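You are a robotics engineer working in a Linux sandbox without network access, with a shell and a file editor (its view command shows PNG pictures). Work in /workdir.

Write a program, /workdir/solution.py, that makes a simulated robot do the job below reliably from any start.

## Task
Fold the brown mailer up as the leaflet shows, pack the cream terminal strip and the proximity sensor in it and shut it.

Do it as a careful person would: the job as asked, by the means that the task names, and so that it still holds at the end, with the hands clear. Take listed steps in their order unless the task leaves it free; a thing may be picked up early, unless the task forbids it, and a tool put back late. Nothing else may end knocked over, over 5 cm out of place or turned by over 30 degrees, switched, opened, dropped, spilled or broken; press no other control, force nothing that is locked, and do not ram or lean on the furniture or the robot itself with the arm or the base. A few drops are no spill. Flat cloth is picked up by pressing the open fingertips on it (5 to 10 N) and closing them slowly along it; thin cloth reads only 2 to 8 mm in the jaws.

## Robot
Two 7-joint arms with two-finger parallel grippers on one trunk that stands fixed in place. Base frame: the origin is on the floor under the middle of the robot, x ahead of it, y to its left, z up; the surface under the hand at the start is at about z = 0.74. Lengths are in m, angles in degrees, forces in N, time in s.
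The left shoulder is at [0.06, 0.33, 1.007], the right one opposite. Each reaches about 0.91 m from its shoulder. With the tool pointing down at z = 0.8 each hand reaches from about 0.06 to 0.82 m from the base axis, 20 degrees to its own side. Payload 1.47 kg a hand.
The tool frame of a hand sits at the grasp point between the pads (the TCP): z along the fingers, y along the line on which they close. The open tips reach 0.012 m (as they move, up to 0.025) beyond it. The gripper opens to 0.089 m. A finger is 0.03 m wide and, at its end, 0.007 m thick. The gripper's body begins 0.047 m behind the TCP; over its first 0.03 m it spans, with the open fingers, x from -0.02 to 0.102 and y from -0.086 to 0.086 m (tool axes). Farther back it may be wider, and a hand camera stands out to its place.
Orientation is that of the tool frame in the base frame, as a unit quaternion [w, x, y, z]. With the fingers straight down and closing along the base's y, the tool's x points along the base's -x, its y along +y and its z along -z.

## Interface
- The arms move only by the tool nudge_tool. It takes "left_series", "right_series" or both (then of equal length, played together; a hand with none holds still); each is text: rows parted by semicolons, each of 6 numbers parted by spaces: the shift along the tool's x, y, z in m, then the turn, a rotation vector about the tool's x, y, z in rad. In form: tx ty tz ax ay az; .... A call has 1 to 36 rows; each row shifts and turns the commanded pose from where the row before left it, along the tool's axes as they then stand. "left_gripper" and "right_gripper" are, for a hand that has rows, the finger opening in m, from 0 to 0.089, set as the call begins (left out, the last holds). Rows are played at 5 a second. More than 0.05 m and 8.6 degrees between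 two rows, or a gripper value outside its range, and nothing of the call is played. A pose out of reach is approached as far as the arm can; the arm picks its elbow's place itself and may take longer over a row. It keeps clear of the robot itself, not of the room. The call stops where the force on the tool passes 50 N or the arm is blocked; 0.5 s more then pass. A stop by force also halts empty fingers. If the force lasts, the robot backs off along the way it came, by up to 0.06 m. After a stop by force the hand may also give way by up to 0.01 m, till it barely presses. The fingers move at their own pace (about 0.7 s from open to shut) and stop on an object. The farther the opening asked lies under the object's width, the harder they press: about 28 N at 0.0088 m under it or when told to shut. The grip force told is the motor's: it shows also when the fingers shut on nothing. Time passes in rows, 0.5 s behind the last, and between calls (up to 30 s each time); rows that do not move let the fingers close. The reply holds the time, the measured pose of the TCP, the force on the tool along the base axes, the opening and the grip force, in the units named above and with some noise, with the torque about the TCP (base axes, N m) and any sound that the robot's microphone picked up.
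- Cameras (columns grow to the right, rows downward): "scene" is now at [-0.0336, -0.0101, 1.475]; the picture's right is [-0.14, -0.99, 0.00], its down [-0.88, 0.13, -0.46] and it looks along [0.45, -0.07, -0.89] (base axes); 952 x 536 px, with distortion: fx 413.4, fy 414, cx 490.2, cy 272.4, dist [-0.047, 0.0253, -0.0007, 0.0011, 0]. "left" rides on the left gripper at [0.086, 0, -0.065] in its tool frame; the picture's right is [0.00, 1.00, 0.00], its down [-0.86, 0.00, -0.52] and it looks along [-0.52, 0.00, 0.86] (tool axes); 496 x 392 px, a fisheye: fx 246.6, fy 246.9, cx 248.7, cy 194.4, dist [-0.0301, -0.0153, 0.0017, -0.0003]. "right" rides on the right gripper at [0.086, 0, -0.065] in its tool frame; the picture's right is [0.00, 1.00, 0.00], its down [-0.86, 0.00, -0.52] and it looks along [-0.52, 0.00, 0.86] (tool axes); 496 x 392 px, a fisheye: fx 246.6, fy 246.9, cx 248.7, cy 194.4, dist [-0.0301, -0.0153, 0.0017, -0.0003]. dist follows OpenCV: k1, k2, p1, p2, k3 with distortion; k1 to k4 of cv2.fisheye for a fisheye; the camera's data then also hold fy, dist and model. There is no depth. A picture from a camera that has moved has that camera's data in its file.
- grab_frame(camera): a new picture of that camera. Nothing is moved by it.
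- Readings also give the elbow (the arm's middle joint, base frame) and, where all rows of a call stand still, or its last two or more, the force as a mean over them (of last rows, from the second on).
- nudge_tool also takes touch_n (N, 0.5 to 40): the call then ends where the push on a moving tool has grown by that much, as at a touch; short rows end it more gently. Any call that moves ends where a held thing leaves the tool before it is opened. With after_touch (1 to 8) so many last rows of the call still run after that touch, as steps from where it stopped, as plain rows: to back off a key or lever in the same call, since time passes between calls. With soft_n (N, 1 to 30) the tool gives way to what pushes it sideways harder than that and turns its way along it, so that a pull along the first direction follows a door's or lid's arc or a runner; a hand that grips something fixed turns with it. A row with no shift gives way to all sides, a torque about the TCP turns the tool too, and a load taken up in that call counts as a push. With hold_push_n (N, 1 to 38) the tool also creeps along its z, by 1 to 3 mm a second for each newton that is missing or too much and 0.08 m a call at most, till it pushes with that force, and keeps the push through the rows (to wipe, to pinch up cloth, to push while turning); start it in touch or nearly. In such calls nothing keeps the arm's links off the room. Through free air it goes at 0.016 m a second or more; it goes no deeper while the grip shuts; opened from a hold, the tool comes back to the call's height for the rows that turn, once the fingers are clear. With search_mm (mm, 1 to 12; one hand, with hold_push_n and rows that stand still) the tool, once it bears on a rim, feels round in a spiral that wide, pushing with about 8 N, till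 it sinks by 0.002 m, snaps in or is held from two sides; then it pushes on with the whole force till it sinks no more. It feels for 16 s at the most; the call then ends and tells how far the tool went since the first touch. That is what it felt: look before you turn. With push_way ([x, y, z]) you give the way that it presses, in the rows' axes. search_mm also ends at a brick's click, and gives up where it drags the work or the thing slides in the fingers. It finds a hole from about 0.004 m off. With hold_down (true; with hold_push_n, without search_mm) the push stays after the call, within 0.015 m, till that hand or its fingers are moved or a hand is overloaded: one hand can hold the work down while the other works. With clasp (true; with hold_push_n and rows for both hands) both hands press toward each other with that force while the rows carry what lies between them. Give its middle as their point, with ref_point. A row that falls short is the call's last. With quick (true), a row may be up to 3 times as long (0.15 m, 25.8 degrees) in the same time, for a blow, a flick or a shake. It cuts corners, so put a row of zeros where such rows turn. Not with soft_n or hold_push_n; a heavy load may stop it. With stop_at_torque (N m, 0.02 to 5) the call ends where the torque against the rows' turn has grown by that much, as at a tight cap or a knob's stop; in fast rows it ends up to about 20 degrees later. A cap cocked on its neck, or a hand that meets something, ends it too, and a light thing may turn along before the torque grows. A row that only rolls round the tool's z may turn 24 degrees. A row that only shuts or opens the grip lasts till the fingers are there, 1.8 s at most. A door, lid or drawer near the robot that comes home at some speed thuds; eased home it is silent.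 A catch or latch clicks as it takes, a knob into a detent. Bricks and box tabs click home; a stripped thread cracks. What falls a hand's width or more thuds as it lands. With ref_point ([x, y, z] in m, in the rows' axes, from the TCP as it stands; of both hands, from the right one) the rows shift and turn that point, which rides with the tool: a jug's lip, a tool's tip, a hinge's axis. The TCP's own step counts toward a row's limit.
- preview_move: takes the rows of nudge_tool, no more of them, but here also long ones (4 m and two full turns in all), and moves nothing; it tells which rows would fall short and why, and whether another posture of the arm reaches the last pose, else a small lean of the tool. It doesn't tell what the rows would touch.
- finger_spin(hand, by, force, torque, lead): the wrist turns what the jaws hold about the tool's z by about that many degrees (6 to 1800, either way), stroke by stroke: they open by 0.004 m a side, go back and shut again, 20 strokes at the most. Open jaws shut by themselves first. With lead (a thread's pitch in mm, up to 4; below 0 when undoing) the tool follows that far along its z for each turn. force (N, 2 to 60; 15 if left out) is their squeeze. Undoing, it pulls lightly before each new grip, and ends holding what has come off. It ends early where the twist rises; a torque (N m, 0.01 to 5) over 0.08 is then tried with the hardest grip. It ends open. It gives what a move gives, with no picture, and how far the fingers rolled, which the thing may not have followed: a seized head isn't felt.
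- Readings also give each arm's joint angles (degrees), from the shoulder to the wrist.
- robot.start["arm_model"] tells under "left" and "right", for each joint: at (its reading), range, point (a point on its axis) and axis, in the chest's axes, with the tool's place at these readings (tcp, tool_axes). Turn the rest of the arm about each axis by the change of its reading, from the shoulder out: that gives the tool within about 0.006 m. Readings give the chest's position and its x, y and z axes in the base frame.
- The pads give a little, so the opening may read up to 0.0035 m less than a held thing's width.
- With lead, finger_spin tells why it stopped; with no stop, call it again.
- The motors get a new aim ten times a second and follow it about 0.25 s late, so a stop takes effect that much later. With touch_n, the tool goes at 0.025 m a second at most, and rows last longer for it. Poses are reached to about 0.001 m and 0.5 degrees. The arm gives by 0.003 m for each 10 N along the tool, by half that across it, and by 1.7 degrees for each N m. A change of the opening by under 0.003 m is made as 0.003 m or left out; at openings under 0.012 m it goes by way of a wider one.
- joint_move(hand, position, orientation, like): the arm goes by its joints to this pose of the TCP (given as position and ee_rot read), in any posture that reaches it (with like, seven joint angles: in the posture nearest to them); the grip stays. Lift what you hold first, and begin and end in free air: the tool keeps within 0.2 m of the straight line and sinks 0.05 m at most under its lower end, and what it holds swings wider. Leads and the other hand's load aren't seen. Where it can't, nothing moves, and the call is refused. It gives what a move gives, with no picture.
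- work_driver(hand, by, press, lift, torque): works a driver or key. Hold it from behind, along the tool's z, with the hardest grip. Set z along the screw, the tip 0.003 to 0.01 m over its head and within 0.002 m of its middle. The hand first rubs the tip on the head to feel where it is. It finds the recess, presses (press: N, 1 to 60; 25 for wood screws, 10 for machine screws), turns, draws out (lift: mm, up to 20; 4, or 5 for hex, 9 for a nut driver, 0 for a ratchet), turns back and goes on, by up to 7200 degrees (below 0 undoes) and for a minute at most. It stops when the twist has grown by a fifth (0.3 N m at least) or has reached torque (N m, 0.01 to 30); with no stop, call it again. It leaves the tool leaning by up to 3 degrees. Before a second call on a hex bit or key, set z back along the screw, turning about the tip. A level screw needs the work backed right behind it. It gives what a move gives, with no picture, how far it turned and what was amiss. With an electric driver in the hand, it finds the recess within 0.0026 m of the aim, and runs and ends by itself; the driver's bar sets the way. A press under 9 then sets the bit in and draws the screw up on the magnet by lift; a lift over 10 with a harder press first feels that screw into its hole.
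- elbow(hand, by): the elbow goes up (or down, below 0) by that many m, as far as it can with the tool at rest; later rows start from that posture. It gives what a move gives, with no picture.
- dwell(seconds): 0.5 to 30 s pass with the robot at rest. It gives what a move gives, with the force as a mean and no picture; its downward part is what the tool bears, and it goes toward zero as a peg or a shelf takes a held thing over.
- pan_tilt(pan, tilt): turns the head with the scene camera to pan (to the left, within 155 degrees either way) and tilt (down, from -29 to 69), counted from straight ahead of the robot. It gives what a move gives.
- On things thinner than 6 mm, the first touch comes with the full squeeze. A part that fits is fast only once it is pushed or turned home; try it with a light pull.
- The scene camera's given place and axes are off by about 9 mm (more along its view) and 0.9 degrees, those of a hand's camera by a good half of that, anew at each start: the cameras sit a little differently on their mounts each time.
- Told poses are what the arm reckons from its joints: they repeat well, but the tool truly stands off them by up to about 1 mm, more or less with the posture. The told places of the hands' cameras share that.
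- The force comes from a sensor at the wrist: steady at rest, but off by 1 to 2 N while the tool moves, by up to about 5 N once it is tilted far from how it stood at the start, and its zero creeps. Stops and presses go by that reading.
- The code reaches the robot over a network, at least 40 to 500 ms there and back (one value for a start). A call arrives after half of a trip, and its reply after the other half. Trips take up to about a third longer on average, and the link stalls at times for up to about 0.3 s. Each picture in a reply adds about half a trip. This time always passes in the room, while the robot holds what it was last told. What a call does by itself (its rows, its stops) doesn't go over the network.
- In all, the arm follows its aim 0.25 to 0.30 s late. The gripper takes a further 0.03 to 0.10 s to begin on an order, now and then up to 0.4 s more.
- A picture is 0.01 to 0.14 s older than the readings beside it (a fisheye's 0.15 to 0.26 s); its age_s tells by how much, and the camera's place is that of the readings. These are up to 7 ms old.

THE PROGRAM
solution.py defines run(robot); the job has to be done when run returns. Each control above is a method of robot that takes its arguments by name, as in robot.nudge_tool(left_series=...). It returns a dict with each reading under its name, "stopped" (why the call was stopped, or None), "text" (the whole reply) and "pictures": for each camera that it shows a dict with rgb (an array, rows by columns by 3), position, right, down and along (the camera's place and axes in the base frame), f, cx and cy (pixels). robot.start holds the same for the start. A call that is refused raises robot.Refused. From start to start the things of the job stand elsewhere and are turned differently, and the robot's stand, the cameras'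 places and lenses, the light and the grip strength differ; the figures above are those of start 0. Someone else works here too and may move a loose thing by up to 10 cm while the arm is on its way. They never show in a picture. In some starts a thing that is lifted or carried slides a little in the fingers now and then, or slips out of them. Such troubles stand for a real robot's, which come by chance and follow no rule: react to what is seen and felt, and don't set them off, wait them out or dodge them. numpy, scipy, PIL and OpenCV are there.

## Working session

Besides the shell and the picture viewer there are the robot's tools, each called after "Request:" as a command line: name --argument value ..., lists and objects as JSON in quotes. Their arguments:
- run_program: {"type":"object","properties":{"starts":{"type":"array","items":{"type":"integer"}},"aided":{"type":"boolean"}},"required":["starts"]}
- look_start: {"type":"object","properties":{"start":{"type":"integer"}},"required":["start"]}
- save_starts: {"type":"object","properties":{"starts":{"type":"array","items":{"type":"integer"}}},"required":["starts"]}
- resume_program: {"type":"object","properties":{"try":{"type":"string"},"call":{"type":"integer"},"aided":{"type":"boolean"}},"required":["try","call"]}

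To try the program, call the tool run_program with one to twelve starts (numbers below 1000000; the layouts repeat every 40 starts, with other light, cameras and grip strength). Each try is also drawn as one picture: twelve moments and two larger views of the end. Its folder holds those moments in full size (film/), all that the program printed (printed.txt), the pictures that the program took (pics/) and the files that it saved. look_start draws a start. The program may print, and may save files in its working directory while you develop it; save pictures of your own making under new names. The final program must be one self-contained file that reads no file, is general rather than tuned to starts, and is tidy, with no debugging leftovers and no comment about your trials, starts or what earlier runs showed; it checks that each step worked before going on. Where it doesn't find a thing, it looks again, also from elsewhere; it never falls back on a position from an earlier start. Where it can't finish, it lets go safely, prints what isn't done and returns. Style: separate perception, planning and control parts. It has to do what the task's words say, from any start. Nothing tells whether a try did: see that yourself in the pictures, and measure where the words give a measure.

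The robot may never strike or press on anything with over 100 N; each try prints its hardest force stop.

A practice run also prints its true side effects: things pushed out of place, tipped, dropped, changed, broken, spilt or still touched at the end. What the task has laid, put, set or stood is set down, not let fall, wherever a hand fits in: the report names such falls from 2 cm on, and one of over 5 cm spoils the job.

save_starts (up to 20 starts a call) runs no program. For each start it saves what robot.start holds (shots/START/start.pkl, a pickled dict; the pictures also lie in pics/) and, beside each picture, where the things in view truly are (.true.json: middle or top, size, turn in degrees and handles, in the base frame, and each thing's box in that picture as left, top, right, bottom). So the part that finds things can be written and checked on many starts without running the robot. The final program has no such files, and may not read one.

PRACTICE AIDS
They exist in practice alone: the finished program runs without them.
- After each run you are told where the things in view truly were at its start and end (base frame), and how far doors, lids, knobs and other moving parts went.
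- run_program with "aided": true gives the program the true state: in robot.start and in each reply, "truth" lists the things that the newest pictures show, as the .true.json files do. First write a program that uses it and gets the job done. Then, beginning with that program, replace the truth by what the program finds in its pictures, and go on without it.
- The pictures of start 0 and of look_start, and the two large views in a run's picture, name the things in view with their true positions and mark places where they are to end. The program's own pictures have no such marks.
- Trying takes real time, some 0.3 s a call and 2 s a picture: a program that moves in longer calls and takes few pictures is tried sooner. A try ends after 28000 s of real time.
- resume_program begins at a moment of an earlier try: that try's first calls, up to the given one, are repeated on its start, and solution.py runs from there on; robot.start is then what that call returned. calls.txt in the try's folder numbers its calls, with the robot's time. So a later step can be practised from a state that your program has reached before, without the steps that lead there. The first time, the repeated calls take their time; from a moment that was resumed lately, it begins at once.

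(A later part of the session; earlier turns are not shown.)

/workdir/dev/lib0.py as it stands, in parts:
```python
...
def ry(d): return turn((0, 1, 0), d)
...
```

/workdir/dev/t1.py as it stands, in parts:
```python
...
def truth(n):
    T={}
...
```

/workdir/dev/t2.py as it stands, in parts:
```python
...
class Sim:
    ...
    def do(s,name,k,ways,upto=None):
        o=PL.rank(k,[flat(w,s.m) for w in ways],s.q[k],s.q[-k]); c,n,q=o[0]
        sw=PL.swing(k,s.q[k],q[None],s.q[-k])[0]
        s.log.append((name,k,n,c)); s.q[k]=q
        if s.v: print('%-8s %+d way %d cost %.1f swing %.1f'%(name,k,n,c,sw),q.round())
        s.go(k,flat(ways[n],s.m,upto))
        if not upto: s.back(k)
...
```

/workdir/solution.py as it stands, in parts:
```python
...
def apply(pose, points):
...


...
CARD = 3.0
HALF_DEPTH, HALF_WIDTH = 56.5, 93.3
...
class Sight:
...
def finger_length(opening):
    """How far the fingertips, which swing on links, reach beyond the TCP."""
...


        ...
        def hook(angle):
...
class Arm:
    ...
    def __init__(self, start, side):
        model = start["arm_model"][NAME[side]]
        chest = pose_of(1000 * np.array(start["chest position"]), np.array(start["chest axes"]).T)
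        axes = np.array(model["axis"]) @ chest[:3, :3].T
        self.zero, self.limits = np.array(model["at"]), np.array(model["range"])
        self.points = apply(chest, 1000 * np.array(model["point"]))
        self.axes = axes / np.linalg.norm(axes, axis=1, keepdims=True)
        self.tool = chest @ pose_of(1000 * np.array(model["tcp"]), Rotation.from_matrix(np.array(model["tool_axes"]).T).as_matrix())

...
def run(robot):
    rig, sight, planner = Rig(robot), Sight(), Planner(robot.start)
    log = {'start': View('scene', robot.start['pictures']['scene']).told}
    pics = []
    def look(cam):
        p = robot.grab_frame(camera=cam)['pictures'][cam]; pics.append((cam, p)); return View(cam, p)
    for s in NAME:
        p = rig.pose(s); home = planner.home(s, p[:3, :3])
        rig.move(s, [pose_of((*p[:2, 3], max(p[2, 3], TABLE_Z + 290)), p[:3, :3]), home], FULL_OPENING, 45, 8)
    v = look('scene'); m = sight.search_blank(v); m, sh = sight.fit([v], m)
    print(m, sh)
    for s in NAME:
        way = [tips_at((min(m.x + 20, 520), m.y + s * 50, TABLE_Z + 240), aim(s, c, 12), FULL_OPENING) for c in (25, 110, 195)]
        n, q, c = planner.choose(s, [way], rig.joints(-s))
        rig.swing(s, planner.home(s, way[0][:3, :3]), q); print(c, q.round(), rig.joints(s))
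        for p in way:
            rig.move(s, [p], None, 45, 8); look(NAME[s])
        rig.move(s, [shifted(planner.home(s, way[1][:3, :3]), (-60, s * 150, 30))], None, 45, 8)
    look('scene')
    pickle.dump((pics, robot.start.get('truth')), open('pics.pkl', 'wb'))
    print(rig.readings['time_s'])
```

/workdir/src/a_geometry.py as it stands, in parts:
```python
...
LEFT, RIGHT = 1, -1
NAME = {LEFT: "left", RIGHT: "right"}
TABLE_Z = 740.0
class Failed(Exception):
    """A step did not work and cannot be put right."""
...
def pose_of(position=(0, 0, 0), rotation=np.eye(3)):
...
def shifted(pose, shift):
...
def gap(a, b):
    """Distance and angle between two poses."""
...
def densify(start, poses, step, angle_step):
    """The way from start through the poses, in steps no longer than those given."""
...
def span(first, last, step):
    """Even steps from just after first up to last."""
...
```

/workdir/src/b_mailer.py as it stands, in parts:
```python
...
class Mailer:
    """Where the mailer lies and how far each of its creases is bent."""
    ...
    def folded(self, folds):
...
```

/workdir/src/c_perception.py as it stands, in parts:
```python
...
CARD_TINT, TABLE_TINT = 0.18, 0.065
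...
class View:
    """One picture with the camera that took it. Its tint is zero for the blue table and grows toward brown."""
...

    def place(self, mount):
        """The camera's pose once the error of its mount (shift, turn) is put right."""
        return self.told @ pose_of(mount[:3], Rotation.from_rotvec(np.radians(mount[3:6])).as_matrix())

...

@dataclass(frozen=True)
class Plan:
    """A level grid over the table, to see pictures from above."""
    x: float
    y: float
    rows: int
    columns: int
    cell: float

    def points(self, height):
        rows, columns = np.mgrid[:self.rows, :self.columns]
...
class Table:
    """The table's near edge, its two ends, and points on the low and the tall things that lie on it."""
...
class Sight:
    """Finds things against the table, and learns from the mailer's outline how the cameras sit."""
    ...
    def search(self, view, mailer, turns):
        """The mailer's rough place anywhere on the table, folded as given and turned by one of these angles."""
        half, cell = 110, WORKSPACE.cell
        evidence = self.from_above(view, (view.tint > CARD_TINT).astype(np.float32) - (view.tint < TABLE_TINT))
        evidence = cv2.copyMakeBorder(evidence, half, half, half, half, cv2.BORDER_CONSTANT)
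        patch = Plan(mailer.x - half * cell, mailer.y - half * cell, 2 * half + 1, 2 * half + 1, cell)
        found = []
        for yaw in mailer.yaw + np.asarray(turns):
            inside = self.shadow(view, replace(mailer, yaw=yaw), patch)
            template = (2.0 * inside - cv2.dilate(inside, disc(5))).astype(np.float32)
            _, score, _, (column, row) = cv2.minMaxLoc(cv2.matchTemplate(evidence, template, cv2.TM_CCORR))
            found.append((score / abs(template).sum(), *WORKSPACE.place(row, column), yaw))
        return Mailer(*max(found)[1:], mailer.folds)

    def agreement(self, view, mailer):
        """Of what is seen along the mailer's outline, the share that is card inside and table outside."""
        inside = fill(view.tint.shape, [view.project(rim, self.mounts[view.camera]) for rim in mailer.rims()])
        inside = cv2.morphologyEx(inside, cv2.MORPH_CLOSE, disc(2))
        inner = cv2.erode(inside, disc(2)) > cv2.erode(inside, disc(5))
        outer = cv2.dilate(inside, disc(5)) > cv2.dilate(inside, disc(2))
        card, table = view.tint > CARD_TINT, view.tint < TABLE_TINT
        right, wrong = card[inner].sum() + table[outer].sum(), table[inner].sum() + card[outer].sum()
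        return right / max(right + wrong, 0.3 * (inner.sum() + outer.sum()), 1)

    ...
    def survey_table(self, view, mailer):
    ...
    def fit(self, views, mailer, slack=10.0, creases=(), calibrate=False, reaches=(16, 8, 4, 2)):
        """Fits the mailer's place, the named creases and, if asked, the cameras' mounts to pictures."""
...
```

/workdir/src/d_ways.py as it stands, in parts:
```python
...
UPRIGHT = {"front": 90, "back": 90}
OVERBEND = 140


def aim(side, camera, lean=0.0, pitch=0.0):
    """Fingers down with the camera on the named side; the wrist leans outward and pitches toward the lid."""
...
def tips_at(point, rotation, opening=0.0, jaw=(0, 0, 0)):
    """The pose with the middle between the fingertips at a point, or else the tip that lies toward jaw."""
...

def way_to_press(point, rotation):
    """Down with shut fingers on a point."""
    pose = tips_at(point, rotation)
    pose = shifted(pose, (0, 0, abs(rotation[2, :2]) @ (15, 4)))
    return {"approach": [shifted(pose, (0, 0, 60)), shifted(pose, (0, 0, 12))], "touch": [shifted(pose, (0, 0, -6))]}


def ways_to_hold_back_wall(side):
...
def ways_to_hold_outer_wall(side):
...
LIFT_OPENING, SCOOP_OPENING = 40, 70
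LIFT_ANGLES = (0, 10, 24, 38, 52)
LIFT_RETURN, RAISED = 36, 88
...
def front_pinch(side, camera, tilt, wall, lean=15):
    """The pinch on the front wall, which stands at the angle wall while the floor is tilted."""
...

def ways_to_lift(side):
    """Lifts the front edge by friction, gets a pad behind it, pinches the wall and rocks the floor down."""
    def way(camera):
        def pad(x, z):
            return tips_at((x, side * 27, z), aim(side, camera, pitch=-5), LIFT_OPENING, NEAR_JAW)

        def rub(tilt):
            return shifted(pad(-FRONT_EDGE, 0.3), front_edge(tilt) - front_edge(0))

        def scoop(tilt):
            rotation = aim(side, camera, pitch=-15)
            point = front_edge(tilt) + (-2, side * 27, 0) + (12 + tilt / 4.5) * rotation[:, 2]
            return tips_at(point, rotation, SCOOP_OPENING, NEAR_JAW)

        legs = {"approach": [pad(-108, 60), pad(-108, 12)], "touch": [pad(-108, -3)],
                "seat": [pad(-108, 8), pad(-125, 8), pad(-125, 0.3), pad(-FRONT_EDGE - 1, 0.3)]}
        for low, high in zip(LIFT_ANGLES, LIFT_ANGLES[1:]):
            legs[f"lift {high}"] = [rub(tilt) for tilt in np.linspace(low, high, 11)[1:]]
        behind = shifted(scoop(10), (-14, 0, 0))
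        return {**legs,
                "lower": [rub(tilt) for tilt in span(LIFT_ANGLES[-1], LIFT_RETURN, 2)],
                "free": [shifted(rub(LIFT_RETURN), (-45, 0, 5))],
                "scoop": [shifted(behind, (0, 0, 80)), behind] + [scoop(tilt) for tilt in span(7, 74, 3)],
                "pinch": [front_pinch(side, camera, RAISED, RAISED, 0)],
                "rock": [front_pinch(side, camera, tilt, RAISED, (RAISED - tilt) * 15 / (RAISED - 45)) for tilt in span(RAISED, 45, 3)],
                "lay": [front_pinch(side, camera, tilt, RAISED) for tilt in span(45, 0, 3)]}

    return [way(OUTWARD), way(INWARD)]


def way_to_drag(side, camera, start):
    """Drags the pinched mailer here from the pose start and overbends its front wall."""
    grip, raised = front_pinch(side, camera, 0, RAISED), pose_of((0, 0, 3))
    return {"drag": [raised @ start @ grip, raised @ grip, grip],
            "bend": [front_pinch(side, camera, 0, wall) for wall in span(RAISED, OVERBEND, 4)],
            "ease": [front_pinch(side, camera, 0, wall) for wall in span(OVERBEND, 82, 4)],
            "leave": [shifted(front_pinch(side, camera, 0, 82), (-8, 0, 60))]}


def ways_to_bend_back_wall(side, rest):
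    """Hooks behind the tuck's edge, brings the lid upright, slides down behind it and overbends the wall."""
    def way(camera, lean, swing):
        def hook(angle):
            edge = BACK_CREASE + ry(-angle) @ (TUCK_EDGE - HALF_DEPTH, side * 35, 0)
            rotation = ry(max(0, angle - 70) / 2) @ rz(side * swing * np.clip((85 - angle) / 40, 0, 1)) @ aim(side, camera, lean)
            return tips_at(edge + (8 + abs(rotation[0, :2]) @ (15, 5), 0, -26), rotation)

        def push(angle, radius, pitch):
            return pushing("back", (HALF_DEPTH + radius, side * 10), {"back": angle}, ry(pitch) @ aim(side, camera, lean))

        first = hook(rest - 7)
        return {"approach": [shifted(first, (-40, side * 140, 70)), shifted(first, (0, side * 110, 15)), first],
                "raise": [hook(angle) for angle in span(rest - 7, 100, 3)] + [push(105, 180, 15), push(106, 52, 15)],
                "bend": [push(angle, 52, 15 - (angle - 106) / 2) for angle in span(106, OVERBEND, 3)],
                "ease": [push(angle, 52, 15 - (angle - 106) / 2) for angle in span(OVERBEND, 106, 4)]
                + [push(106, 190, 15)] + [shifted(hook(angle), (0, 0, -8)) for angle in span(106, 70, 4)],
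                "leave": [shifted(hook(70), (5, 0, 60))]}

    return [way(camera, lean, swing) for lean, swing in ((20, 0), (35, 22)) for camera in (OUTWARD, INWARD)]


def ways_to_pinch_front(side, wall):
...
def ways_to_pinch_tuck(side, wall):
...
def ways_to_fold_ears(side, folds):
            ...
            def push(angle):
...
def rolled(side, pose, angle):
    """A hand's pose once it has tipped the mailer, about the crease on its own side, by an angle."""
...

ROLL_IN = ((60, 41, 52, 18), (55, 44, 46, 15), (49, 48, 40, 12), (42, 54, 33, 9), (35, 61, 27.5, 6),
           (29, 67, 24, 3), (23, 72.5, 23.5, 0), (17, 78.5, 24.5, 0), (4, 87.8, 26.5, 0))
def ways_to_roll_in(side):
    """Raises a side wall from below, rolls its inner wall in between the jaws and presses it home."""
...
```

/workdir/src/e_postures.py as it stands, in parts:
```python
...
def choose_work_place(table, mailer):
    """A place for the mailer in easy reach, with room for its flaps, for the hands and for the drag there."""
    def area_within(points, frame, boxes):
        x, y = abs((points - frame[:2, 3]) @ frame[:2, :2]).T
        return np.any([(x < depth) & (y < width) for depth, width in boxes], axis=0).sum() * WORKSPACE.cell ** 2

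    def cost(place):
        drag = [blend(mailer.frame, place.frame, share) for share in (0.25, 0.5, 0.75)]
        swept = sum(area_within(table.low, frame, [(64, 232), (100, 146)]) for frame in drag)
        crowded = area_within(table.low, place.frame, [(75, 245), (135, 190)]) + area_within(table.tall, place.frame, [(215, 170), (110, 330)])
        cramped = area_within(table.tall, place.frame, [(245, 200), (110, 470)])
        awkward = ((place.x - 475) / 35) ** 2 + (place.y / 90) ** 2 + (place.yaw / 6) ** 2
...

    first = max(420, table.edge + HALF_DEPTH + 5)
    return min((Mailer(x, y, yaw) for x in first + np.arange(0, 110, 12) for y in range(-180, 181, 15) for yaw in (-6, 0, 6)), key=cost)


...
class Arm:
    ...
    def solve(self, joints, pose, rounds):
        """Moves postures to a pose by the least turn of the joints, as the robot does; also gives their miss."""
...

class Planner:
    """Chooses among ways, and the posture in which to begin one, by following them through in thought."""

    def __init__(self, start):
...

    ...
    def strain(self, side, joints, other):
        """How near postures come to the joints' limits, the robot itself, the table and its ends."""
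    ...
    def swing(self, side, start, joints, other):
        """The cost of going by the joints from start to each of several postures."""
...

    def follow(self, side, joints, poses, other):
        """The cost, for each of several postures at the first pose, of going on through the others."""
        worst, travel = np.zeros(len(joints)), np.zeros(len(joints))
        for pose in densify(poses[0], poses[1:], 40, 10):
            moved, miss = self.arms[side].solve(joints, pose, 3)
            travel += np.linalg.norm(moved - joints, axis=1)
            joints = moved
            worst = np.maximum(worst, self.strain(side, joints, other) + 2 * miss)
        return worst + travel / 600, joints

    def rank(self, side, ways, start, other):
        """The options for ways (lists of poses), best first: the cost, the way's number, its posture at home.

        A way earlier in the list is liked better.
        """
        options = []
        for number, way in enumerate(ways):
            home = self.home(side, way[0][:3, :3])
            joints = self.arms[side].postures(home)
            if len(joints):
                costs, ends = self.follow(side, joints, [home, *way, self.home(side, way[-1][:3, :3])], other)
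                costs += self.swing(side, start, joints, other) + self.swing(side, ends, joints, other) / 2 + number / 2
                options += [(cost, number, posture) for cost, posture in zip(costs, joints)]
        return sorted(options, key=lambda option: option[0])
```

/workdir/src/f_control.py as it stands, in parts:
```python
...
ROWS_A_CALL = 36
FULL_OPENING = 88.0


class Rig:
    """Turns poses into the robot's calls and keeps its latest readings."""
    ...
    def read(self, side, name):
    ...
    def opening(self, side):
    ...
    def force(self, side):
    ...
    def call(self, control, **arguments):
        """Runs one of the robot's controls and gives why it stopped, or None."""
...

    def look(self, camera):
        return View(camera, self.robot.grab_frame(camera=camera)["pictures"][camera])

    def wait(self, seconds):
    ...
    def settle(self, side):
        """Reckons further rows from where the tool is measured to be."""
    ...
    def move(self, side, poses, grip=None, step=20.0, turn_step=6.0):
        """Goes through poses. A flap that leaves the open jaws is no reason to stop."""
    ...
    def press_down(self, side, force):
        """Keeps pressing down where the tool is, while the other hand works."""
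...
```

View /workdir/v/b.png

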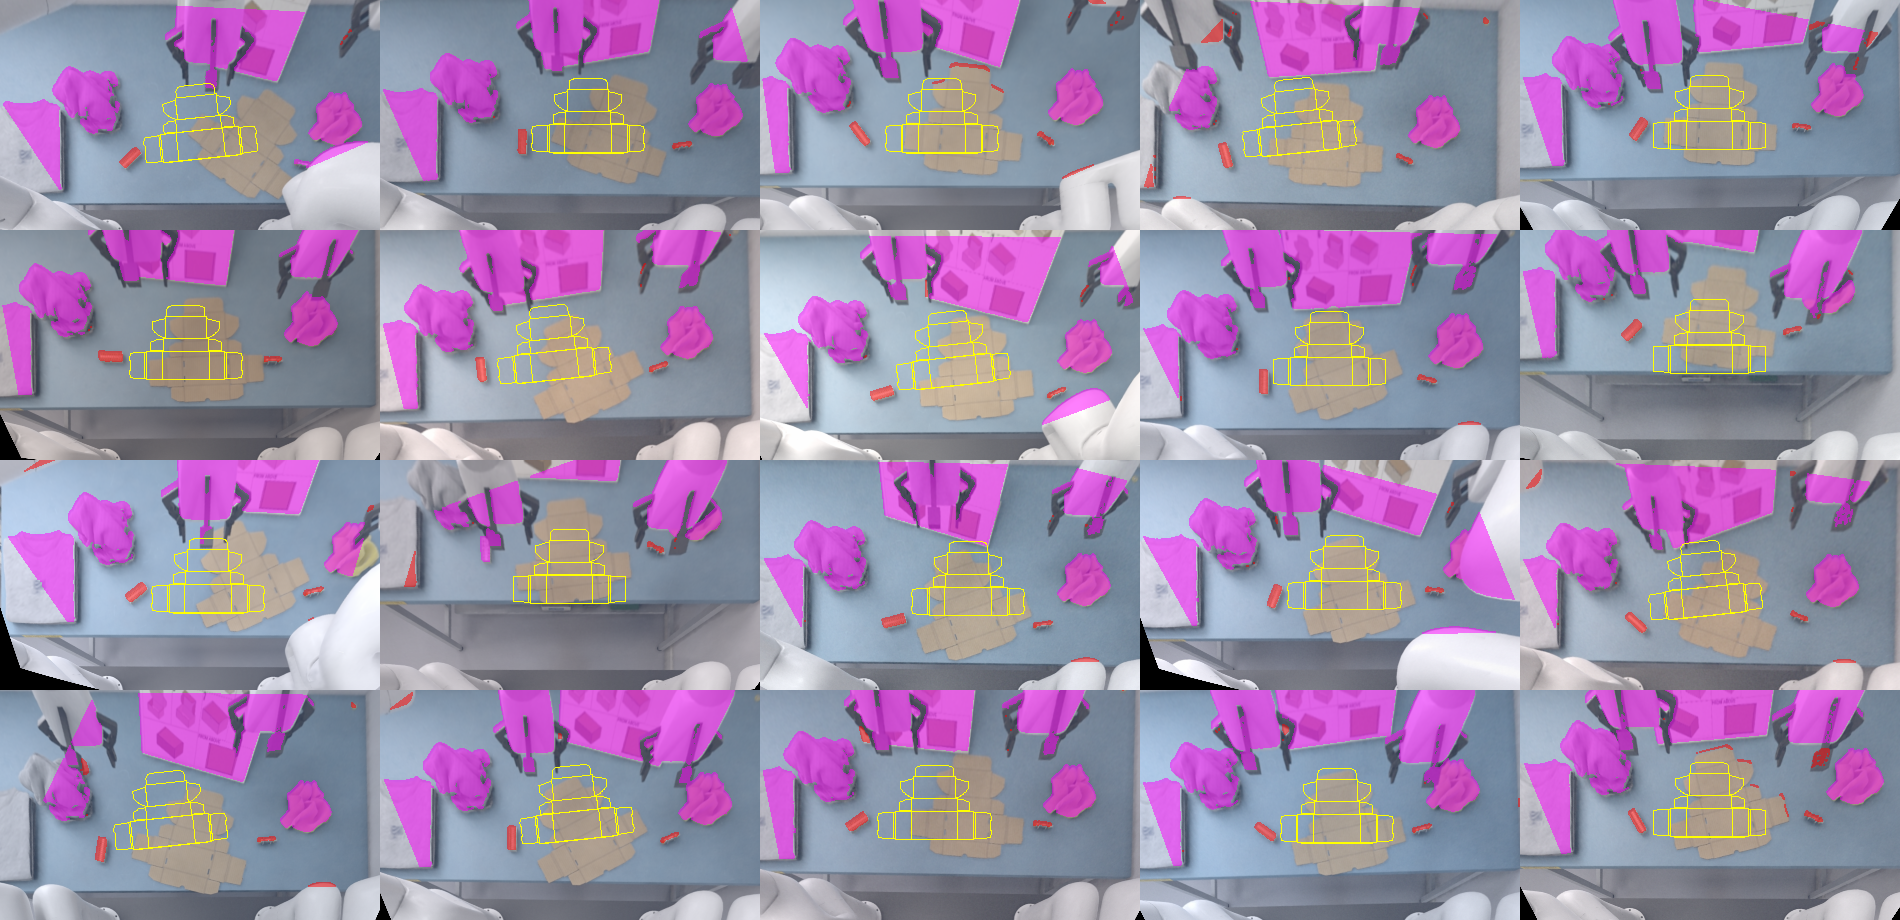

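```bash
cd /workdir; python3 - <<'EOF'
s=open('src/e_postures.py').read()
s=s.replace('table.edge + HALF_DEPTH + 5)','table.edge + HALF_DEPTH + 22)').replace('first = max(420,','first = max(410,')
a=s.index('    def follow(')
s=s[:a]+'''    def follow(self, side, joints, poses, other):
        """The cost, for each of several postures at the first pose, of going on through the others; their ends."""
        worst, travel = np.zeros(len(joints)), np.zeros(len(joints))
        for pose in densify(poses[0], poses[1:], 40, 10):
            moved, miss = self.arms[side].solve(joints, pose, 3)
            travel += np.linalg.norm(moved - joints, axis=1)
            joints = moved
            worst = np.maximum(worst, self.strain(side, joints, other) + 2 * miss)
        return worst + travel / 600, joints

    def options(self, side, ways, frame, start, others):
        """The options for going one of the ways from the posture start, best first; earlier ways are liked better.

        others tells how the other arm stands, from which leg on; None names the way out from home.
        """
        found = []
        for number, way in enumerate(ways):
            poses = [frame @ pose for leg in way.values() for pose in leg]
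            home = self.home(side, poses[0][:3, :3])
            postures = joints = self.arms[side].postures(home)
            if not len(postures):
                continue
            other, stretch = others[None], [home]
            costs = self.swing(side, start, postures, other) + number / 2
            for name, leg in way.items():
                if name in others:
                    cost, joints = self.follow(side, joints, stretch, other)
                    costs, other, stretch = costs + cost, others[name], stretch[-1:]
                stretch += [frame @ pose for pose in leg]
            cost, joints = self.follow(side, joints, stretch + [self.home(side, poses[-1][:3, :3])], other)
            costs += cost + self.swing(side, joints, postures, other) / 2
            found += [Option(cost, way, home, posture) for cost, posture in zip(costs, postures)]
        return sorted(found, key=lambda option: option.cost)

    def posture_at(self, side, option, frame, leg, other):
        """The posture that an option has come to at the end of its first leg or so."""
        poses = [option.home] + [frame @ pose for pose in option.way[leg]]
        return self.follow(side, option.joints[None], poses, other)[1][0]
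'''
s=s.replace('''class Planner:''','''@dataclass(frozen=True)
class Option:
    """A way, with the pose and the posture at home from which to set out on it."""
    cost: float
    way: dict
    home: np.ndarray
    joints: np.ndarray


class Planner:''')
open('src/e_postures.py','w').write(s)

s=open('src/d_ways.py').read()
a=s.index('def way_to_drag'); b=s.index('def ways_to_bend_back_wall')
s=s[:a]+s[b:]
s=s.replace('''def ways_to_lift(side):
    """Lifts the front edge by friction, gets a pad behind it, pinches the wall and rocks the floor down."""
''','''def way_to_drag(side, camera, goal):
    """Drags the mailer by its upright front wall to the pose goal and overbends that wall there."""
    def pinch(wall):
        return goal @ front_pinch(side, camera, 0, wall)

    return {"drag": [shifted(pose, (0, 0, 3)) for pose in (front_pinch(side, camera, 0, RAISED), pinch(RAISED))] + [pinch(RAISED)],
            "bend": [pinch(wall) for wall in span(RAISED, OVERBEND, 4)],
            "ease": [pinch(wall) for wall in span(OVERBEND, 82, 4)],
            "leave": [shifted(pinch(82), (-8, 0, 60))]}


def ways_to_lift(side, goal):
    """Lifts the front edge by friction, gets a pad behind it, pinches the wall and rocks the floor down."""
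''').replace('''for tilt in span(45, 0, 3)]}''','''for tilt in span(45, 0, 3)],
                **way_to_drag(side, camera, goal)}''')
s=s.replace('''    return {"approach": [shifted(pose, (0, 0, 60)), shifted(pose, (0, 0, 12))], "touch": [shifted(pose, (0, 0, -6))]}''',
'''    return {"approach": [shifted(pose, (0, 0, 60)), shifted(pose, (0, 0, 12))], "touch": [shifted(pose, (0, 0, -6))],
            "leave": [shifted(pose, (0, 0, 60))]}''')
open('src/d_ways.py','w').write(s)

s=open('src/f_control.py').read()
s=s.replace('''    def look(self, camera):
        return View(camera, self.robot.grab_frame(camera=camera)["pictures"][camera])
''','''    def picture(self, camera):
        return self.robot.grab_frame(camera=camera)["pictures"][camera]
''')
s+='''

class Trip:
    """A hand on a way, which is laid out in a frame."""

    def __init__(self, rig, side, way, frame):
        self.rig, self.side, self.way, self.frame = rig, side, way, frame

    def poses(self, *legs):
        return [self.frame @ pose for leg in legs for pose in self.way[leg]]

    def go(self, *legs, **options):
        self.rig.move(self.side, self.poses(*legs), **options)

    def grip(self, opening):
        """Sets the jaws and gives the opening that they come to."""
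        self.rig.grip(self.side, opening)
        return self.rig.opening(self.side)

    def touch(self, leg, force):
        """Feels along a leg; gives how far above its end the touch came, or None."""
        poses = self.poses(leg)
        if self.rig.touch(self.side, poses, force):
            return self.rig.pose(self.side)[2, 3] - poses[-1][2, 3]
        return None
'''
open('src/f_control.py','w').write(s)
EOF
cat > src/g_job.py <<'EOF'


# ======================================================================================
# The job
# ======================================================================================

TRIES = 3
SET_TIME = 12
WORST_COST = 25


def holds_card(opening):
    return CARD - 1.6 < opening < CARD + 2.5


class Job:
    """The steps of the leaflet, each checked before the next begins."""

    def __init__(self, robot):
        self.rig, self.sight, self.planner = Rig(robot), Sight(), Planner(robot.start)
        self.mailer = self.table = None

    # ---- Looking

    def look(self, camera):
        return self.sight.view(camera, self.rig.picture(camera))

    def find_mailer(self, creases=(), hands=()):
        """Looks where the mailer is now and how far the named creases are bent; gives how far it has moved."""
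        sight, before = self.sight, self.mailer
        views = [self.look(camera) for camera in ("scene", *(NAME[side] for side in hands))]
        mailer = sight.fit(views, before, creases=creases, reaches=(16, 8, 4, 2) if creases else (8, 4, 2))
        if sight.agreement(views[0], mailer) < 0.85:
            rough = sight.search(views[0], sight.search(views[0], before, range(-48, 49, 6)), range(-6, 7, 3))
            mailer = max(mailer, sight.fit(views, rough, creases=creases), key=lambda guess: sight.agreement(views[0], guess))
        if sight.agreement(views[0], mailer) < 0.6:
            raise Failed("the mailer is not seen in the shape that it should have")
        self.mailer = mailer
        distance, angle = gap(before.frame, mailer.frame)
        return distance + 2 * angle

    # ---- Going out and coming home

    def options(self, side, ways, frame=None, others=None):
        frame = self.mailer.frame if frame is None else frame
        return self.planner.options(side, ways, frame, self.rig.joints(side), {None: self.rig.joints(-side), **(others or {})})

    def set_out(self, side, ways, opening, frame=None, others=None):
        """Chooses a way and swings the arm, at home, into the posture for it."""
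        trouble = "no posture suits its way"
        for option in self.options(side, ways, frame, others)[:4]:
            if option.cost < WORST_COST:
                try:
                    self.rig.swing(side, option.home, option.joints)
                except Failed as failure:
                    trouble = failure
                    continue
                self.rig.grip(side, opening)
                return Trip(self.rig, side, option.way, self.mailer.frame if frame is None else frame)
        raise Failed(f"the {NAME[side]} hand cannot set out: {trouble}")

    def go_home(self, side):
        self.rig.settle(side)
        self.rig.move(side, [self.planner.home(side, self.rig.pose(side)[:3, :3])], step=40, turn_step=8)

    def let_go(self, trip, opening=None):
        if opening:
            trip.grip(opening)
        self.rig.settle(trip.side)
        trip.go("leave")
        self.go_home(trip.side)

    def nearer_hand(self):
        return LEFT if self.mailer.y >= 0 else RIGHT

    def approach(self, side, make_ways, opening):
        """Brings a hand up to the loose mailer, and starts afresh if that has been moved meanwhile."""
        for _ in range(TRIES):
            trip = self.set_out(side, make_ways(), opening)
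            self.rig.move(side, trip.poses("approach")[:1], step=35)
            if self.find_mailer() < 12:
                trip.frame = self.mailer.frame
                trip.go("approach")
                return trip
            self.go_home(side)
            self.find_mailer()
        raise Failed("the mailer does not lie still")

    def hold_down(self, side, make_ways, force):
        for _ in range(TRIES):
            trip = self.approach(side, make_ways, 0)
            height = trip.touch("touch", 3)
            if height is not None and height < 11:
                self.rig.press_down(side, force)
                if self.find_mailer() < 6:
                    return trip
            self.let_go(trip)
            self.find_mailer()
        raise Failed(f"the {NAME[side]} hand does not get the mailer under its fingers")

    def pinch(self, side, make_ways, opening):
        for _ in range(TRIES):
            trip = self.approach(side, make_ways, opening)
            if holds_card(trip.grip(0)):
                trip.go("set", step=10, turn_step=3)
                return trip
            self.let_go(trip, opening)
            self.find_mailer(("front", "back"), NAME)
        raise Failed(f"the {NAME[side]} hand does not get the card between its fingers")

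    def pinch_front(self, side):
        trip = self.pinch(side, lambda: ways_to_pinch_front(side, self.mailer.folds["front"]), 36)
        self.mailer = self.mailer.folded({"front": 89.5})
        self.find_mailer(("back",))
        return trip

    # ---- The steps

    def survey(self):
        """Finds the blank and, from several sides, how the cameras sit."""
        rig, sight = self.rig, self.sight
        for side in NAME:
            pose = rig.pose(side)
            rig.move(side, [shifted(pose, (0, 0, max(0, TABLE_Z + 300 - pose[2, 3])))], FULL_OPENING)
            self.go_home(side)
        for pan, tilt in ((0, 58), (-25, 55), (25, 55), (0, 40)):
            rig.call("pan_tilt", pan=pan, tilt=tilt)
            view = self.look("scene")
            self.mailer = sight.fit([view], sight.search(view, Mailer(450, 0, 0), range(-75, 76, 3)), 30)
            if sight.agreement(view, self.mailer) > 0.6:
                break
        else:
            raise Failed("the blank is not found")
        self.planner.middle = self.mailer.y
        self.planner.room = sight.survey_table(view, self.mailer).ends
        for side in NAME:
            self.go_home(side)

        for _ in range(TRIES):
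            views = [self.look("scene")]
            for side in NAME:
                trip = self.set_out(side, ways_to_survey(side), FULL_OPENING, pose_of((min(self.mailer.x + 20, 520), self.mailer.y, TABLE_Z)))
                for leg in trip.way:
                    trip.go(leg, step=45, turn_step=8)
                    views.append(self.look(NAME[side]))
                self.go_home(side)
            views.append(self.look("scene"))
            mailer = sight.fit(views, self.mailer, 30, calibrate=True, reaches=(24, 12, 6, 3, 2))
            if min(sight.agreement(view, mailer) for view in views) > 0.85:
                self.mailer, self.table = mailer, sight.survey_table(views[-1], mailer)
                return
            sight.mounts = Sight().mounts
            self.find_mailer()
        raise Failed("the pictures of the blank do not agree")

    def lift_front_edge(self, trip):
        """Rubs the front edge up with one fingertip, which presses toward the held back crease."""
        rig, side = self.rig, trip.side
        trip.go("approach", grip=LIFT_OPENING)
        height = trip.touch("touch", 2)
        if height is None or height > 12:
            return False
        frame, trip.frame = trip.frame, shifted(trip.frame, (0, 0, height - 2 * CARD))
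        trip.go("seat", step=4)
        rig.wait(0.5)
        zero = rig.force(side)

        def rub(poses, tilt, force):
            way = frame[:3, :3] @ ry(tilt) @ (1, 0, 0)
            rig.push(side, poses, max(1, force - zero @ way), way)

        rub([rig.aims[side]] * 5, 0, 5)
        for low, high in zip(LIFT_ANGLES, LIFT_ANGLES[1:]):
            rub(trip.poses(f"lift {high}"), (low + high) / 2 + 4, 5)
        rub(trip.poses("lower"), (LIFT_ANGLES[-1] + LIFT_RETURN) / 2 + 2, 3)
        rig.settle(side)
        trip.go("free")
        trip.frame = frame
        return True

    def choose_lifter(self, goal):
        """The hand that had better lift the front edge while the other holds the back wall."""
        def cost(side):
            joints, frame = self.rig.joints(side), self.mailer.frame
            hold = self.options(-side, ways_to_hold_back_wall(-side))[0]
            holding = self.planner.posture_at(-side, hold, frame, "approach", joints)
            others = {None: holding, "lay": hold.joints}
            return hold.cost + self.options(side, ways_to_lift(side, np.linalg.solve(frame, goal.frame)), others=others)[0].cost

        return min(NAME, key=cost)

    def raise_front_wall(self):
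        rig, goal = self.rig, choose_work_place(self.table, self.mailer)
        side = self.choose_lifter(goal)
        parked = rig.joints(-side)
        for _ in range(TRIES):
            holder = self.hold_down(-side, lambda: ways_to_hold_back_wall(-side), 25)
            trip = self.set_out(side, ways_to_lift(side, np.linalg.solve(self.mailer.frame, goal.frame)), LIFT_OPENING, others={"lay": parked})
            if self.lift_front_edge(trip):
                trip.go("scoop", grip=SCOOP_OPENING, step=15)
                trip.go("pinch", step=6, turn_step=3)
                if holds_card(trip.grip(0)):
                    break
                trip.grip(SCOOP_OPENING)
            rig.move(side, [shifted(rig.aims[side], (0, 0, 60))])
            self.go_home(side)
            self.let_go(holder)
            self.find_mailer()
        else:
            raise Failed("the front edge does not come up")
        rig.wait(SET_TIME)
        trip.go("rock")
        self.let_go(holder)
        trip.go("lay")
        trip.go("drag", step=10, turn_step=3)
        trip.go("bend")
        rig.wait(SET_TIME)
        trip.go("ease")
        self.planner.middle = goal.y
        self.let_go(trip, 30)
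        self.go_home(-side)
        self.mailer = goal.folded({"front": 83, "back": 37})
        self.find_mailer(("front", "back"), [side])

    def raise_back_wall(self):
        side = self.nearer_hand()
        holder = self.hold_down(-side, lambda: ways_to_hold_outer_wall(-side), 20)
        for _ in range(TRIES):
            trip = self.set_out(side, ways_to_bend_back_wall(side, self.mailer.folds["back"]), 0)
            trip.go("approach")
            trip.go("raise", step=10)
            trip.go("bend")
            self.rig.wait(SET_TIME)
            trip.go("ease", step=12)
            self.let_go(trip)
            self.mailer = self.mailer.folded({"back": 77})
            self.find_mailer(("front", "back"), [side])
            if self.mailer.folds["back"] > 62:
                self.let_go(holder)
                return
        raise Failed("the back wall does not stay up")

    def fold_ears(self, side):
        trip = self.set_out(side, ways_to_fold_ears(side, self.mailer.folds), 0)
        for wall in ("back", "front"):
            self.rig.move(side, trip.poses(f"bend {wall}")[:1], step=30)
            trip.go(f"bend {wall}", step=12)
            self.rig.wait(SET_TIME)
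            trip.go(f"ease {wall}")
            self.mailer = self.mailer.folded({f"{NAME[side]} {wall} ear": 88})
        self.go_home(side)

    def roll_in(self, side, holder):
        """Raises a side wall and rolls its inner wall in till its tabs click home."""
        rig, level = self.rig, self.rig.aims[holder.side]
        trip = self.set_out(side, ways_to_roll_in(side), 0)

        def tip_mailer(angles):
            pose = np.linalg.solve(trip.frame, level)
            rig.move(holder.side, [trip.frame @ rolled(holder.side, pose, angle) for angle in angles])

        tip_mailer(span(0, TIPPED, 1.5))
        trip.go("approach", step=30)
        trip.go("under", step=10)
        tip_mailer(span(TIPPED, 0, 1.5))
        trip.go("raise", step=8)
        rig.move(side, trip.poses("over")[:1], ROLL_IN[0][0])
        trip.go("over", step=6)
        rig.wait(10)
        clicks = rig.clicks
        for (opening, *_), pose in zip(ROLL_IN, trip.poses("roll")):
            rig.move(side, [pose], opening, step=4)
        for _ in range(TRIES):
            trip.grip(18)
            if trip.grip(4) < 10.5:
                break
        trip.grip(22)
        rig.move(side, trip.poses("clear")[:1])
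        trip.go("clear", grip=0)
        height = trip.touch("press", 20)
        self.let_go(trip)
        name = NAME[side]
        self.mailer = self.mailer.folded({f"{name} outer": 90, f"{name} top": 80, f"{name} inner": 99, "front": 89, "back": 88,
                                          f"{name} front ear": 90, f"{name} back ear": 90})
        if rig.clicks == clicks:
            raise Failed(f"the {name} side wall does not click home")

    def fold_sides(self):
        first = -self.nearer_hand()
        holder = self.pinch_front(first)
        self.fold_ears(-first)
        former, holder = holder, self.pinch(-first, lambda: ways_to_pinch_tuck(-first, self.mailer.folds["back"]), 70)
        self.let_go(former, 36)
        self.mailer = self.mailer.folded({"front": 83, "back": 91})
        self.find_mailer(("front",))
        self.fold_ears(first)
        self.roll_in(first, holder)
        self.let_go(holder, 50)
        self.find_mailer()
        holder = self.pinch_front(first)
        self.roll_in(-first, holder)
        self.let_go(holder, 36)
        self.find_mailer()

    def give_up(self):
        pass


def run(robot):
    job = Job(robot)
    steps = [("find the blank", job.survey), ("fold the front wall up", job.raise_front_wall),
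             ("fold the back wall up", job.raise_back_wall), ("fold the ears and the side walls in", job.fold_sides)]
    for number, (_, step) in enumerate(steps):
        try:
            step()
        except Failed as failure:
            job.give_up()
            print(f"Stopped: {failure}. Not done: {'; '.join(what for what, _ in steps[number:])}.")
            return
    print("The mailer is folded, packed and shut.")
EOF
python3 - <<'EOF'
s=open('/workdir/src/d_ways.py').read()
s=s.replace('''def way_to_press(point''','''def ways_to_survey(side):
    """Three places from which a hand's camera sees the blank from different sides."""
    return [{f"view {camera}": [tips_at((0, side * 50, 240), aim(side, camera, 12), FULL_OPENING)] for camera in (25, 110, 195)}]


def way_to_press(point''').replace('OVERBEND = 140\n','OVERBEND = 140\nFULL_OPENING = 88.0\n').replace('ROLL_IN = ((','TIPPED = 13\nROLL_IN = ((')
open('/workdir/src/d_ways.py','w').write(s)
s=open('/workdir/src/f_control.py').read().replace('FULL_OPENING = 88.0\n','')
open('/workdir/src/f_control.py','w').write(s)
s=open('/workdir/src/c_perception.py').read()
s=s.replace('''        card, table = view.tint > CARD_TINT, view.tint < TABLE_TINT
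''','''        card, table = view.tint > CARD_TINT, view.table()
''').replace('''    def place(self, mount):''','''    def table(self):
        """Where the picture shows the table, in the light or in the shade."""
        blue, light = self.tint < TABLE_TINT, self.rgb[..., 2]
        return blue & (light > 0.45 * np.median(light[blue])) if blue.any() else blue

    def place(self, mount):''').replace('(view.tint > CARD_TINT).astype(np.float32) - (view.tint < TABLE_TINT)','(view.tint > CARD_TINT).astype(np.float32) - view.table()')
open('/workdir/src/c_perception.py','w').write(s)
EOF
grep -n "SHORT" dev/lib0.py dev/lib1.py | cut -c1-700 | head -3; grep -n "def tr" -A3 dev/lib0.py | cut -c1-300; python3 - <<'EOF'
import json,glob
d=json.load(open('/workdir/shots/0/pics/000_scene.true.json'))
for t in (d if isinstance(d,list) else d.get('things',d))[:4]: print(t)
EOF
```

```text
dev/lib1.py:1:SHORT = {'front wall':'F','back wall':'B','left front ear':'lfe','right front ear':'rfe','left back ear':'lbe','right back ear':'rbe','left outer wall':'lo','right outer wall':'ro','left wall top':'lt','right wall top':'rt','left inner wall':'li','right inner wall':'ri','lid':'lid','left lid wing':'lw','right lid wing':'rw','tuck flap':'tuck'}
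dev/lib1.py:6:    print(tag, 't=%s' % rep.get('time_s'), (m['centre'], m['yaw'], m['tilt']) if m else None, ' '.join('%s=%.0f' % (v, T['brown mailer ' + k]['now']) for k, v in SHORT.items() if 'brown mailer ' + k in T))
{'name': 'brown mailer', 'centre': [0.33, 0.032, 0.741], 'size': [0.186, 0.113, 0.003], 'yaw': -77.0, 'tilt': 0, 'foot_top_z': [0.74, 0.743], 'box': [385, 242, 494, 323]}
{'name': 'cream terminal strip', 'centre': [0.364, 0.309, 0.748], 'size': [0.088, 0.03, 0.016], 'yaw': 150.0, 'tilt': 0, 'foot_top_z': [0.74, 0.756], 'box': [272, 260, 314, 306]}
{'name': 'brown mailer inside', 'top': [0.334, 0.032, 0.743], 'size': [0.142, 0.086], 'yaw': -77.0}
{'name': 'proximity sensor', 'centre': [0.378, -0.31, 0.752], 'size': [0.071, 0.028, 0.024], 'yaw': -98.0, 'tilt': 0, 'foot_top_z': [0.74, 0.764], 'box': [584, 229, 620, 241]}
```

```bash
cd /workdir; cat > dev/hook.py <<'EOF'


# ---- dev only
import pickle, sys, time, base64, traceback
np.set_printoptions(suppress=True, precision=1, linewidth=200)
SHORT = {'front wall':'F','back wall':'B','left front ear':'lfe','right front ear':'rfe','left back ear':'lbe','right back ear':'rbe','left outer wall':'lo','right outer wall':'ro','left wall top':'lt','right wall top':'rt','left inner wall':'li','right inner wall':'ri','lid':'lid','left lid wing':'lw','right lid wing':'rw','tuck flap':'tuck'}
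class D: job = None; lines = []; truth = {}; states = {}; shown = {}; n = 0; base = 0; pics = []
def log(*a): D.lines.append(' '.join(str(v) for v in a))
def take(rep):
    for t in rep.get('truth') or []: D.truth[t['name']] = t
def tstate(full=False):
    m = D.truth.get('brown mailer')
    if not m: return ''
    s = 'T(%.0f %.0f z%.0f y%.1f t%.0f)' % (1000 * m['centre'][0], 1000 * m['centre'][1], 1000 * m['centre'][2] - 741, (m['yaw'] + 180) % 180 - 90, m['tilt'])
    for k, v in SHORT.items():
        t = D.truth.get('brown mailer ' + k)
        if t and (abs(t['now'] - D.shown.get(v, 0)) > 1.5 or (full and abs(t['now']) > 1.5)):
            s += ' %s=%.0f' % (v, t['now']); D.shown[v] = t['now']
    for k in ('cream terminal strip', 'proximity sensor'):
        t = D.truth.get(k)
        if t and (np.abs(np.array(t['centre']) - D.shown.get(k, 0)).max() > .0025):
            s += ' %s(%.0f %.0f z%.0f y%.0f t%.0f)' % (k.split()[-1], *(1000 * np.array(t['centre']) - (0, 0, 740)), t['yaw'], t['tilt']); D.shown[k] = np.array(t['centre'])
    return s
def where():
    names = []
    f = sys._getframe(2)
    while f and len(names) < 9:
        me = f.f_locals.get('self')
        if isinstance(me, Trip) and f.f_code.co_name in ('go', 'touch'): names.append('+'.join(f.f_locals.get('legs') or [f.f_locals.get('leg')]))
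        elif isinstance(me, Job): names.append(f.f_code.co_name); break
        f = f.f_back
    return '/'.join(reversed(names))
_call = Rig.call
def call(self, control, **a):
    try: r = _call(self, control, **a)
    except Failed as f: log('REFUSED', f); raise
    finally: D.n += 1
    take(self.readings)
    side = LEFT if ('left_series' in a or a.get('hand') == 'left') else RIGHT if ('right_series' in a or a.get('hand') == 'right') else getattr(D, 'side', LEFT)
    D.side = side
    p = self.pose(side); tip = apply(p, (0, 0, finger_length(min(self.opening(side), 89))))
    fr = D.job.mailer.frame if D.job and D.job.mailer else np.eye(4)
    heard = [l for l in self.readings['text'].splitlines() if l.startswith('heard')]
    log('%3d %5.0fs %-26s %s %-4s p%s o%.1f f%s' % (D.base + D.n, self.readings['time_s'], where(), NAME[side][0], control[:4], apply(np.linalg.inv(fr), tip), self.opening(side), fr[:3, :3].T @ self.force(side)), tstate(), ('STOP ' + str(r)[:90]) if r else '', *heard)
    return r
Rig.call = call
def picture(self, camera):
    rep = self.robot.grab_frame(camera=camera); D.n += 1; take(rep)
    D.pics.append((D.base + D.n, camera, {k: (v[::1] if k == 'rgb' else v) for k, v in rep['pictures'][camera].items()}, dict(D.truth), D.job.mailer))
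    return rep['pictures'][camera]
Rig.picture = picture
_find = Job.find_mailer
def find(self, *a, **k):
    t = time.process_time(); r = _find(self, *a, **k); m = self.mailer; T = D.truth.get('brown mailer')
    err = ' err(%.1f %.1f %.1f)' % (m.x - 1000 * T['centre'][0], m.y - 1000 * T['centre'][1], m.yaw - ((T['yaw'] + 180) % 180 - 90)) if T else ''
    log('%3d    FIND %.1f %.1f %.1f moved %.1f%s ag %.2f cpu %.1f' % (D.base + D.n, m.x, m.y, m.yaw, r, err, D.ag, time.process_time() - t), ' '.join('%s=%.0f' % (c, m.folds[c]) for c in (a[0] if a else ())), tstate())
    return r
Job.find_mailer = find
_ag = Sight.agreement
def ag(self, *a):
    D.ag = _ag(self, *a); return D.ag
Sight.agreement = ag
_set = Job.set_out
def set_out(self, side, ways, *a, **k):
    keep = Planner.options
    def spy(*b, **c):
        o = keep(*b, **c); D.best = o[0] if o else None; return o
    Planner.options = spy
    try: return _set(self, side, ways, *a, **k)
    finally:
        Planner.options = keep
        if D.best: log('       PLAN', NAME[side], 'way', [w is D.best.way for w in ways].index(True), 'cost %.1f' % D.best.cost, D.best.joints.round())
Job.set_out = set_out
def wrap(name):
    f = getattr(Job, name)
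    def g(self, *a, **k):
        if name in SKIP: return
        log('==', name, a); r = f(self, *a, **k)
        m = self.mailer
        D.states[name] = (D.base + D.n, self.sight.mounts, self.sight.casts, (m.x, m.y, m.yaw, m.folds), vars(self.table), self.planner.middle, self.planner.room)
        log('== done', name, 'call', D.base + D.n, tstate(True))
        if name == UNTIL: raise Failed('dev stop')
        return r
    setattr(Job, name, g)
STEPS = [n for n in ('survey', 'raise_front_wall', 'raise_back_wall', 'fold_sides', 'pack', 'fold_flaps', 'shut') if hasattr(Job, n)]
SKIP = STEPS[:STEPS.index(AFTER) + 1] if AFTER else []
for n in STEPS: wrap(n)
_init = Job.__init__
def init(self, robot):
    if AFTER:
        model, st = pickle.loads(base64.b64decode(STATE))
        robot.start.update({k: v for k, v in model.items() if k not in robot.start or k == 'arm_model'})
    _init(self, robot); D.job = self; take(robot.start)
    D.model = {k: robot.start[k] for k in ('arm_model', 'chest position', 'chest axes')}
    if AFTER:
        D.base, self.sight.mounts, self.sight.casts, m, t, self.planner.middle, self.planner.room = st
        self.mailer, self.table = Mailer(*m), Table(**t)
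Job.__init__ = init
_run = run
def run(robot):
    try: _run(robot)
    except Exception: log(traceback.format_exc()); print(traceback.format_exc()[-600:])
    finally:
        open('log.txt', 'w').write('\n'.join(D.lines) + '\n')
        pickle.dump((D.model, D.states), open('states.pkl', 'wb'))
        pickle.dump([(n, c, p, t, m and (m.x, m.y, m.yaw, m.folds)) for n, c, p, t, m in D.pics], open('pics.pkl', 'wb'))
EOF
cat > dev/b.sh <<'EOF'
#!/bin/bash
# b.sh final | b.sh [until] [run after]
cd /workdir
if [ "$1" = final ]; then cat src/[a-z]_*.py > solution.py; else
python3 - "$@" <<'PY' > /tmp/cfg.py
import sys,pickle,base64
a=sys.argv[1:]+['']*3
print('\nUNTIL=%r\nAFTER=%r'%(a[0],a[2]))
if a[2]:
    model,st=pickle.load(open('runs/%s/states.pkl'%a[1],'rb'))
    print('STATE=%r'%base64.b64encode(pickle.dumps((model,st[a[2]])))); print('resume at call',st[a[2]][0],file=sys.stderr)
PY
cat src/[a-z]_*.py /tmp/cfg.py dev/hook.py > solution.py; fi
python3 -m py_compile solution.py
EOF
dev/b.sh
```

```text
(no output)
```

Request:
run_program --starts '[6]' --aided true

```text
start 6: the program ran to its end; ended at 455 s after 158 calls; force stops 0; side effects: spares box flap is still touched; picture: runs/043_start6/film.png
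truly, at the start (base frame, m): brown mailer middle [0.385, -0.051, 0.741], turned -93.0 degrees; cream terminal strip middle [0.385, 0.306, 0.748], turned -76.0 degrees; brown mailer inside top [0.389, -0.051, 0.743], turned -93.0 degrees; proximity sensor middle [0.378, -0.373, 0.752], turned -107.0 degrees; brown mailer left wall top middle [0.392, 0.109, 0.741], turned to 0.0 degrees (shut 90.0, open 0.0); brown mailer left outer wall middle [0.391, 0.074, 0.741], turned to -0.0 degrees (shut 90.0, open 0.0); brown mailer left inner wall middle [0.394, 0.143, 0.741], turned to 0.0 degrees (shut 90.0, open 0.0); brown mailer left front ear middle [0.304, 0.068, 0.741], turned to -0.0 degrees (shut 90.0, open 0.0); brown mailer left back ear middle [0.477, 0.06, 0.741], turned to 0.0 degrees (shut 90.0, open 0.0); brown mailer right inner wall middle [0.376, -0.245, 0.741], turned to 0.0 degrees (shut 90.0, open 0.0); brown mailer right wall top middle [0.378, -0.211, 0.741], turned to 0.0 degrees (shut 90.0, open 0.0); brown mailer right outer wall middle [0.379, -0.176, 0.741], turned to -0.0 degrees (shut 90.0, open 0.0); brown mailer right back ear middle [0.466, -0.17, 0.741], turned to 0.0 degrees (shut 90.0, open 0.0); brown mailer right front ear middle [0.293, -0.162, 0.741], turned to -0.0 degrees (shut 90.0, open 0.0); brown mailer front wall middle [0.297, -0.047, 0.741], turned to 0.0 degrees (shut 90.0, open 0.0); brown mailer back wall middle [0.473, -0.055, 0.741], turned to -0.0 degrees (shut 90.0, open 0.0)
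truly, at the end (base frame, m): brown mailer middle [0.39, -0.007, 0.743], turned -85.0 degrees; cream terminal strip middle [0.385, 0.306, 0.748], turned -76.0 degrees; brown mailer inside top [0.394, -0.007, 0.744], turned -85.0 degrees; proximity sensor middle [0.378, -0.373, 0.752], turned -107.0 degrees; brown mailer tuck flap middle [0.471, 0.002, 0.942], turned to 8.1 degrees (shut 90.0, open 0.0); brown mailer lid middle [0.465, 0.0, 0.859], turned to 3.0 degrees (shut 90.0, open 0.0); brown mailer right lid wing middle [0.473, -0.105, 0.861], turned to 0.6 degrees (shut 90.0, open 0.0); brown mailer left lid wing middle [0.455, 0.105, 0.858], turned to 1.3 degrees (shut 90.0, open 0.0); brown mailer back wall middle [0.452, -0.002, 0.774], turned to 79.6 degrees (shut 90.0, open 0.0); brown mailer right back ear middle [0.436, -0.098, 0.778], turned to 79.1 degrees (shut 90.0, open 0.0); brown mailer right front ear middle [0.36, -0.102, 0.778], turned to 85.7 degrees (shut 90.0, open 0.0); brown mailer front wall middle [0.328, -0.012, 0.773], turned to 79.4 degrees (shut 90.0, open 0.0); brown mailer right outer wall middle [0.401, -0.132, 0.745], turned to 0.4 degrees (shut 90.0, open 0.0); brown mailer left back ear middle [0.437, 0.112, 0.772], turned to 12.9 degrees (shut 90.0, open 0.0); brown mailer right wall top middle [0.404, -0.167, 0.746], turned to 1.2 degrees (shut 90.0, open 0.0); brown mailer right inner wall middle [0.406, -0.201, 0.748], turned to 1.1 degrees (shut 90.0, open 0.0)
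truly, parts that move: brown mailer left wall top turns from 90 (shut) to 0 (open) degrees: 0 at the start, 0 to 41.6 on the way, 27.8 at the end; brown mailer left outer wall turns from 90 (shut) to 0 (open) degrees: -0 at the start, -0.4 to 2.4 on the way, 0.9 at the end; brown mailer left inner wall turns from 90 (shut) to 0 (open) degrees: 0 at the start, -0.5 to 12.2 on the way, -0.5 at the end; brown mailer left front ear turns from 90 (shut) to 0 (open) degrees: -0 at the start, -4.5 to -0 on the way, -1.3 at the end; brown mailer left back ear turns from 90 (shut) to 0 (open) degrees: 0 at the start, -1.1 to 26.7 on the way, 12.9 at the end; brown mailer right inner wall turns from 90 (shut) to 0 (open) degrees: 0 at the start, 0 to 1.1 on the way, 1.1 at the end; brown mailer right wall top turns from 90 (shut) to 0 (open) degrees: 0 at the start, 0 to 1.7 on the way, 1.2 at the end; brown mailer right outer wall turns from 90 (shut) to 0 (open) degrees: -0 at the start, -0 to 9.2 on the way, 0.4 at the end
Stopped: the left side wall does not click home. Not done: fold the ears and the side walls in.
```

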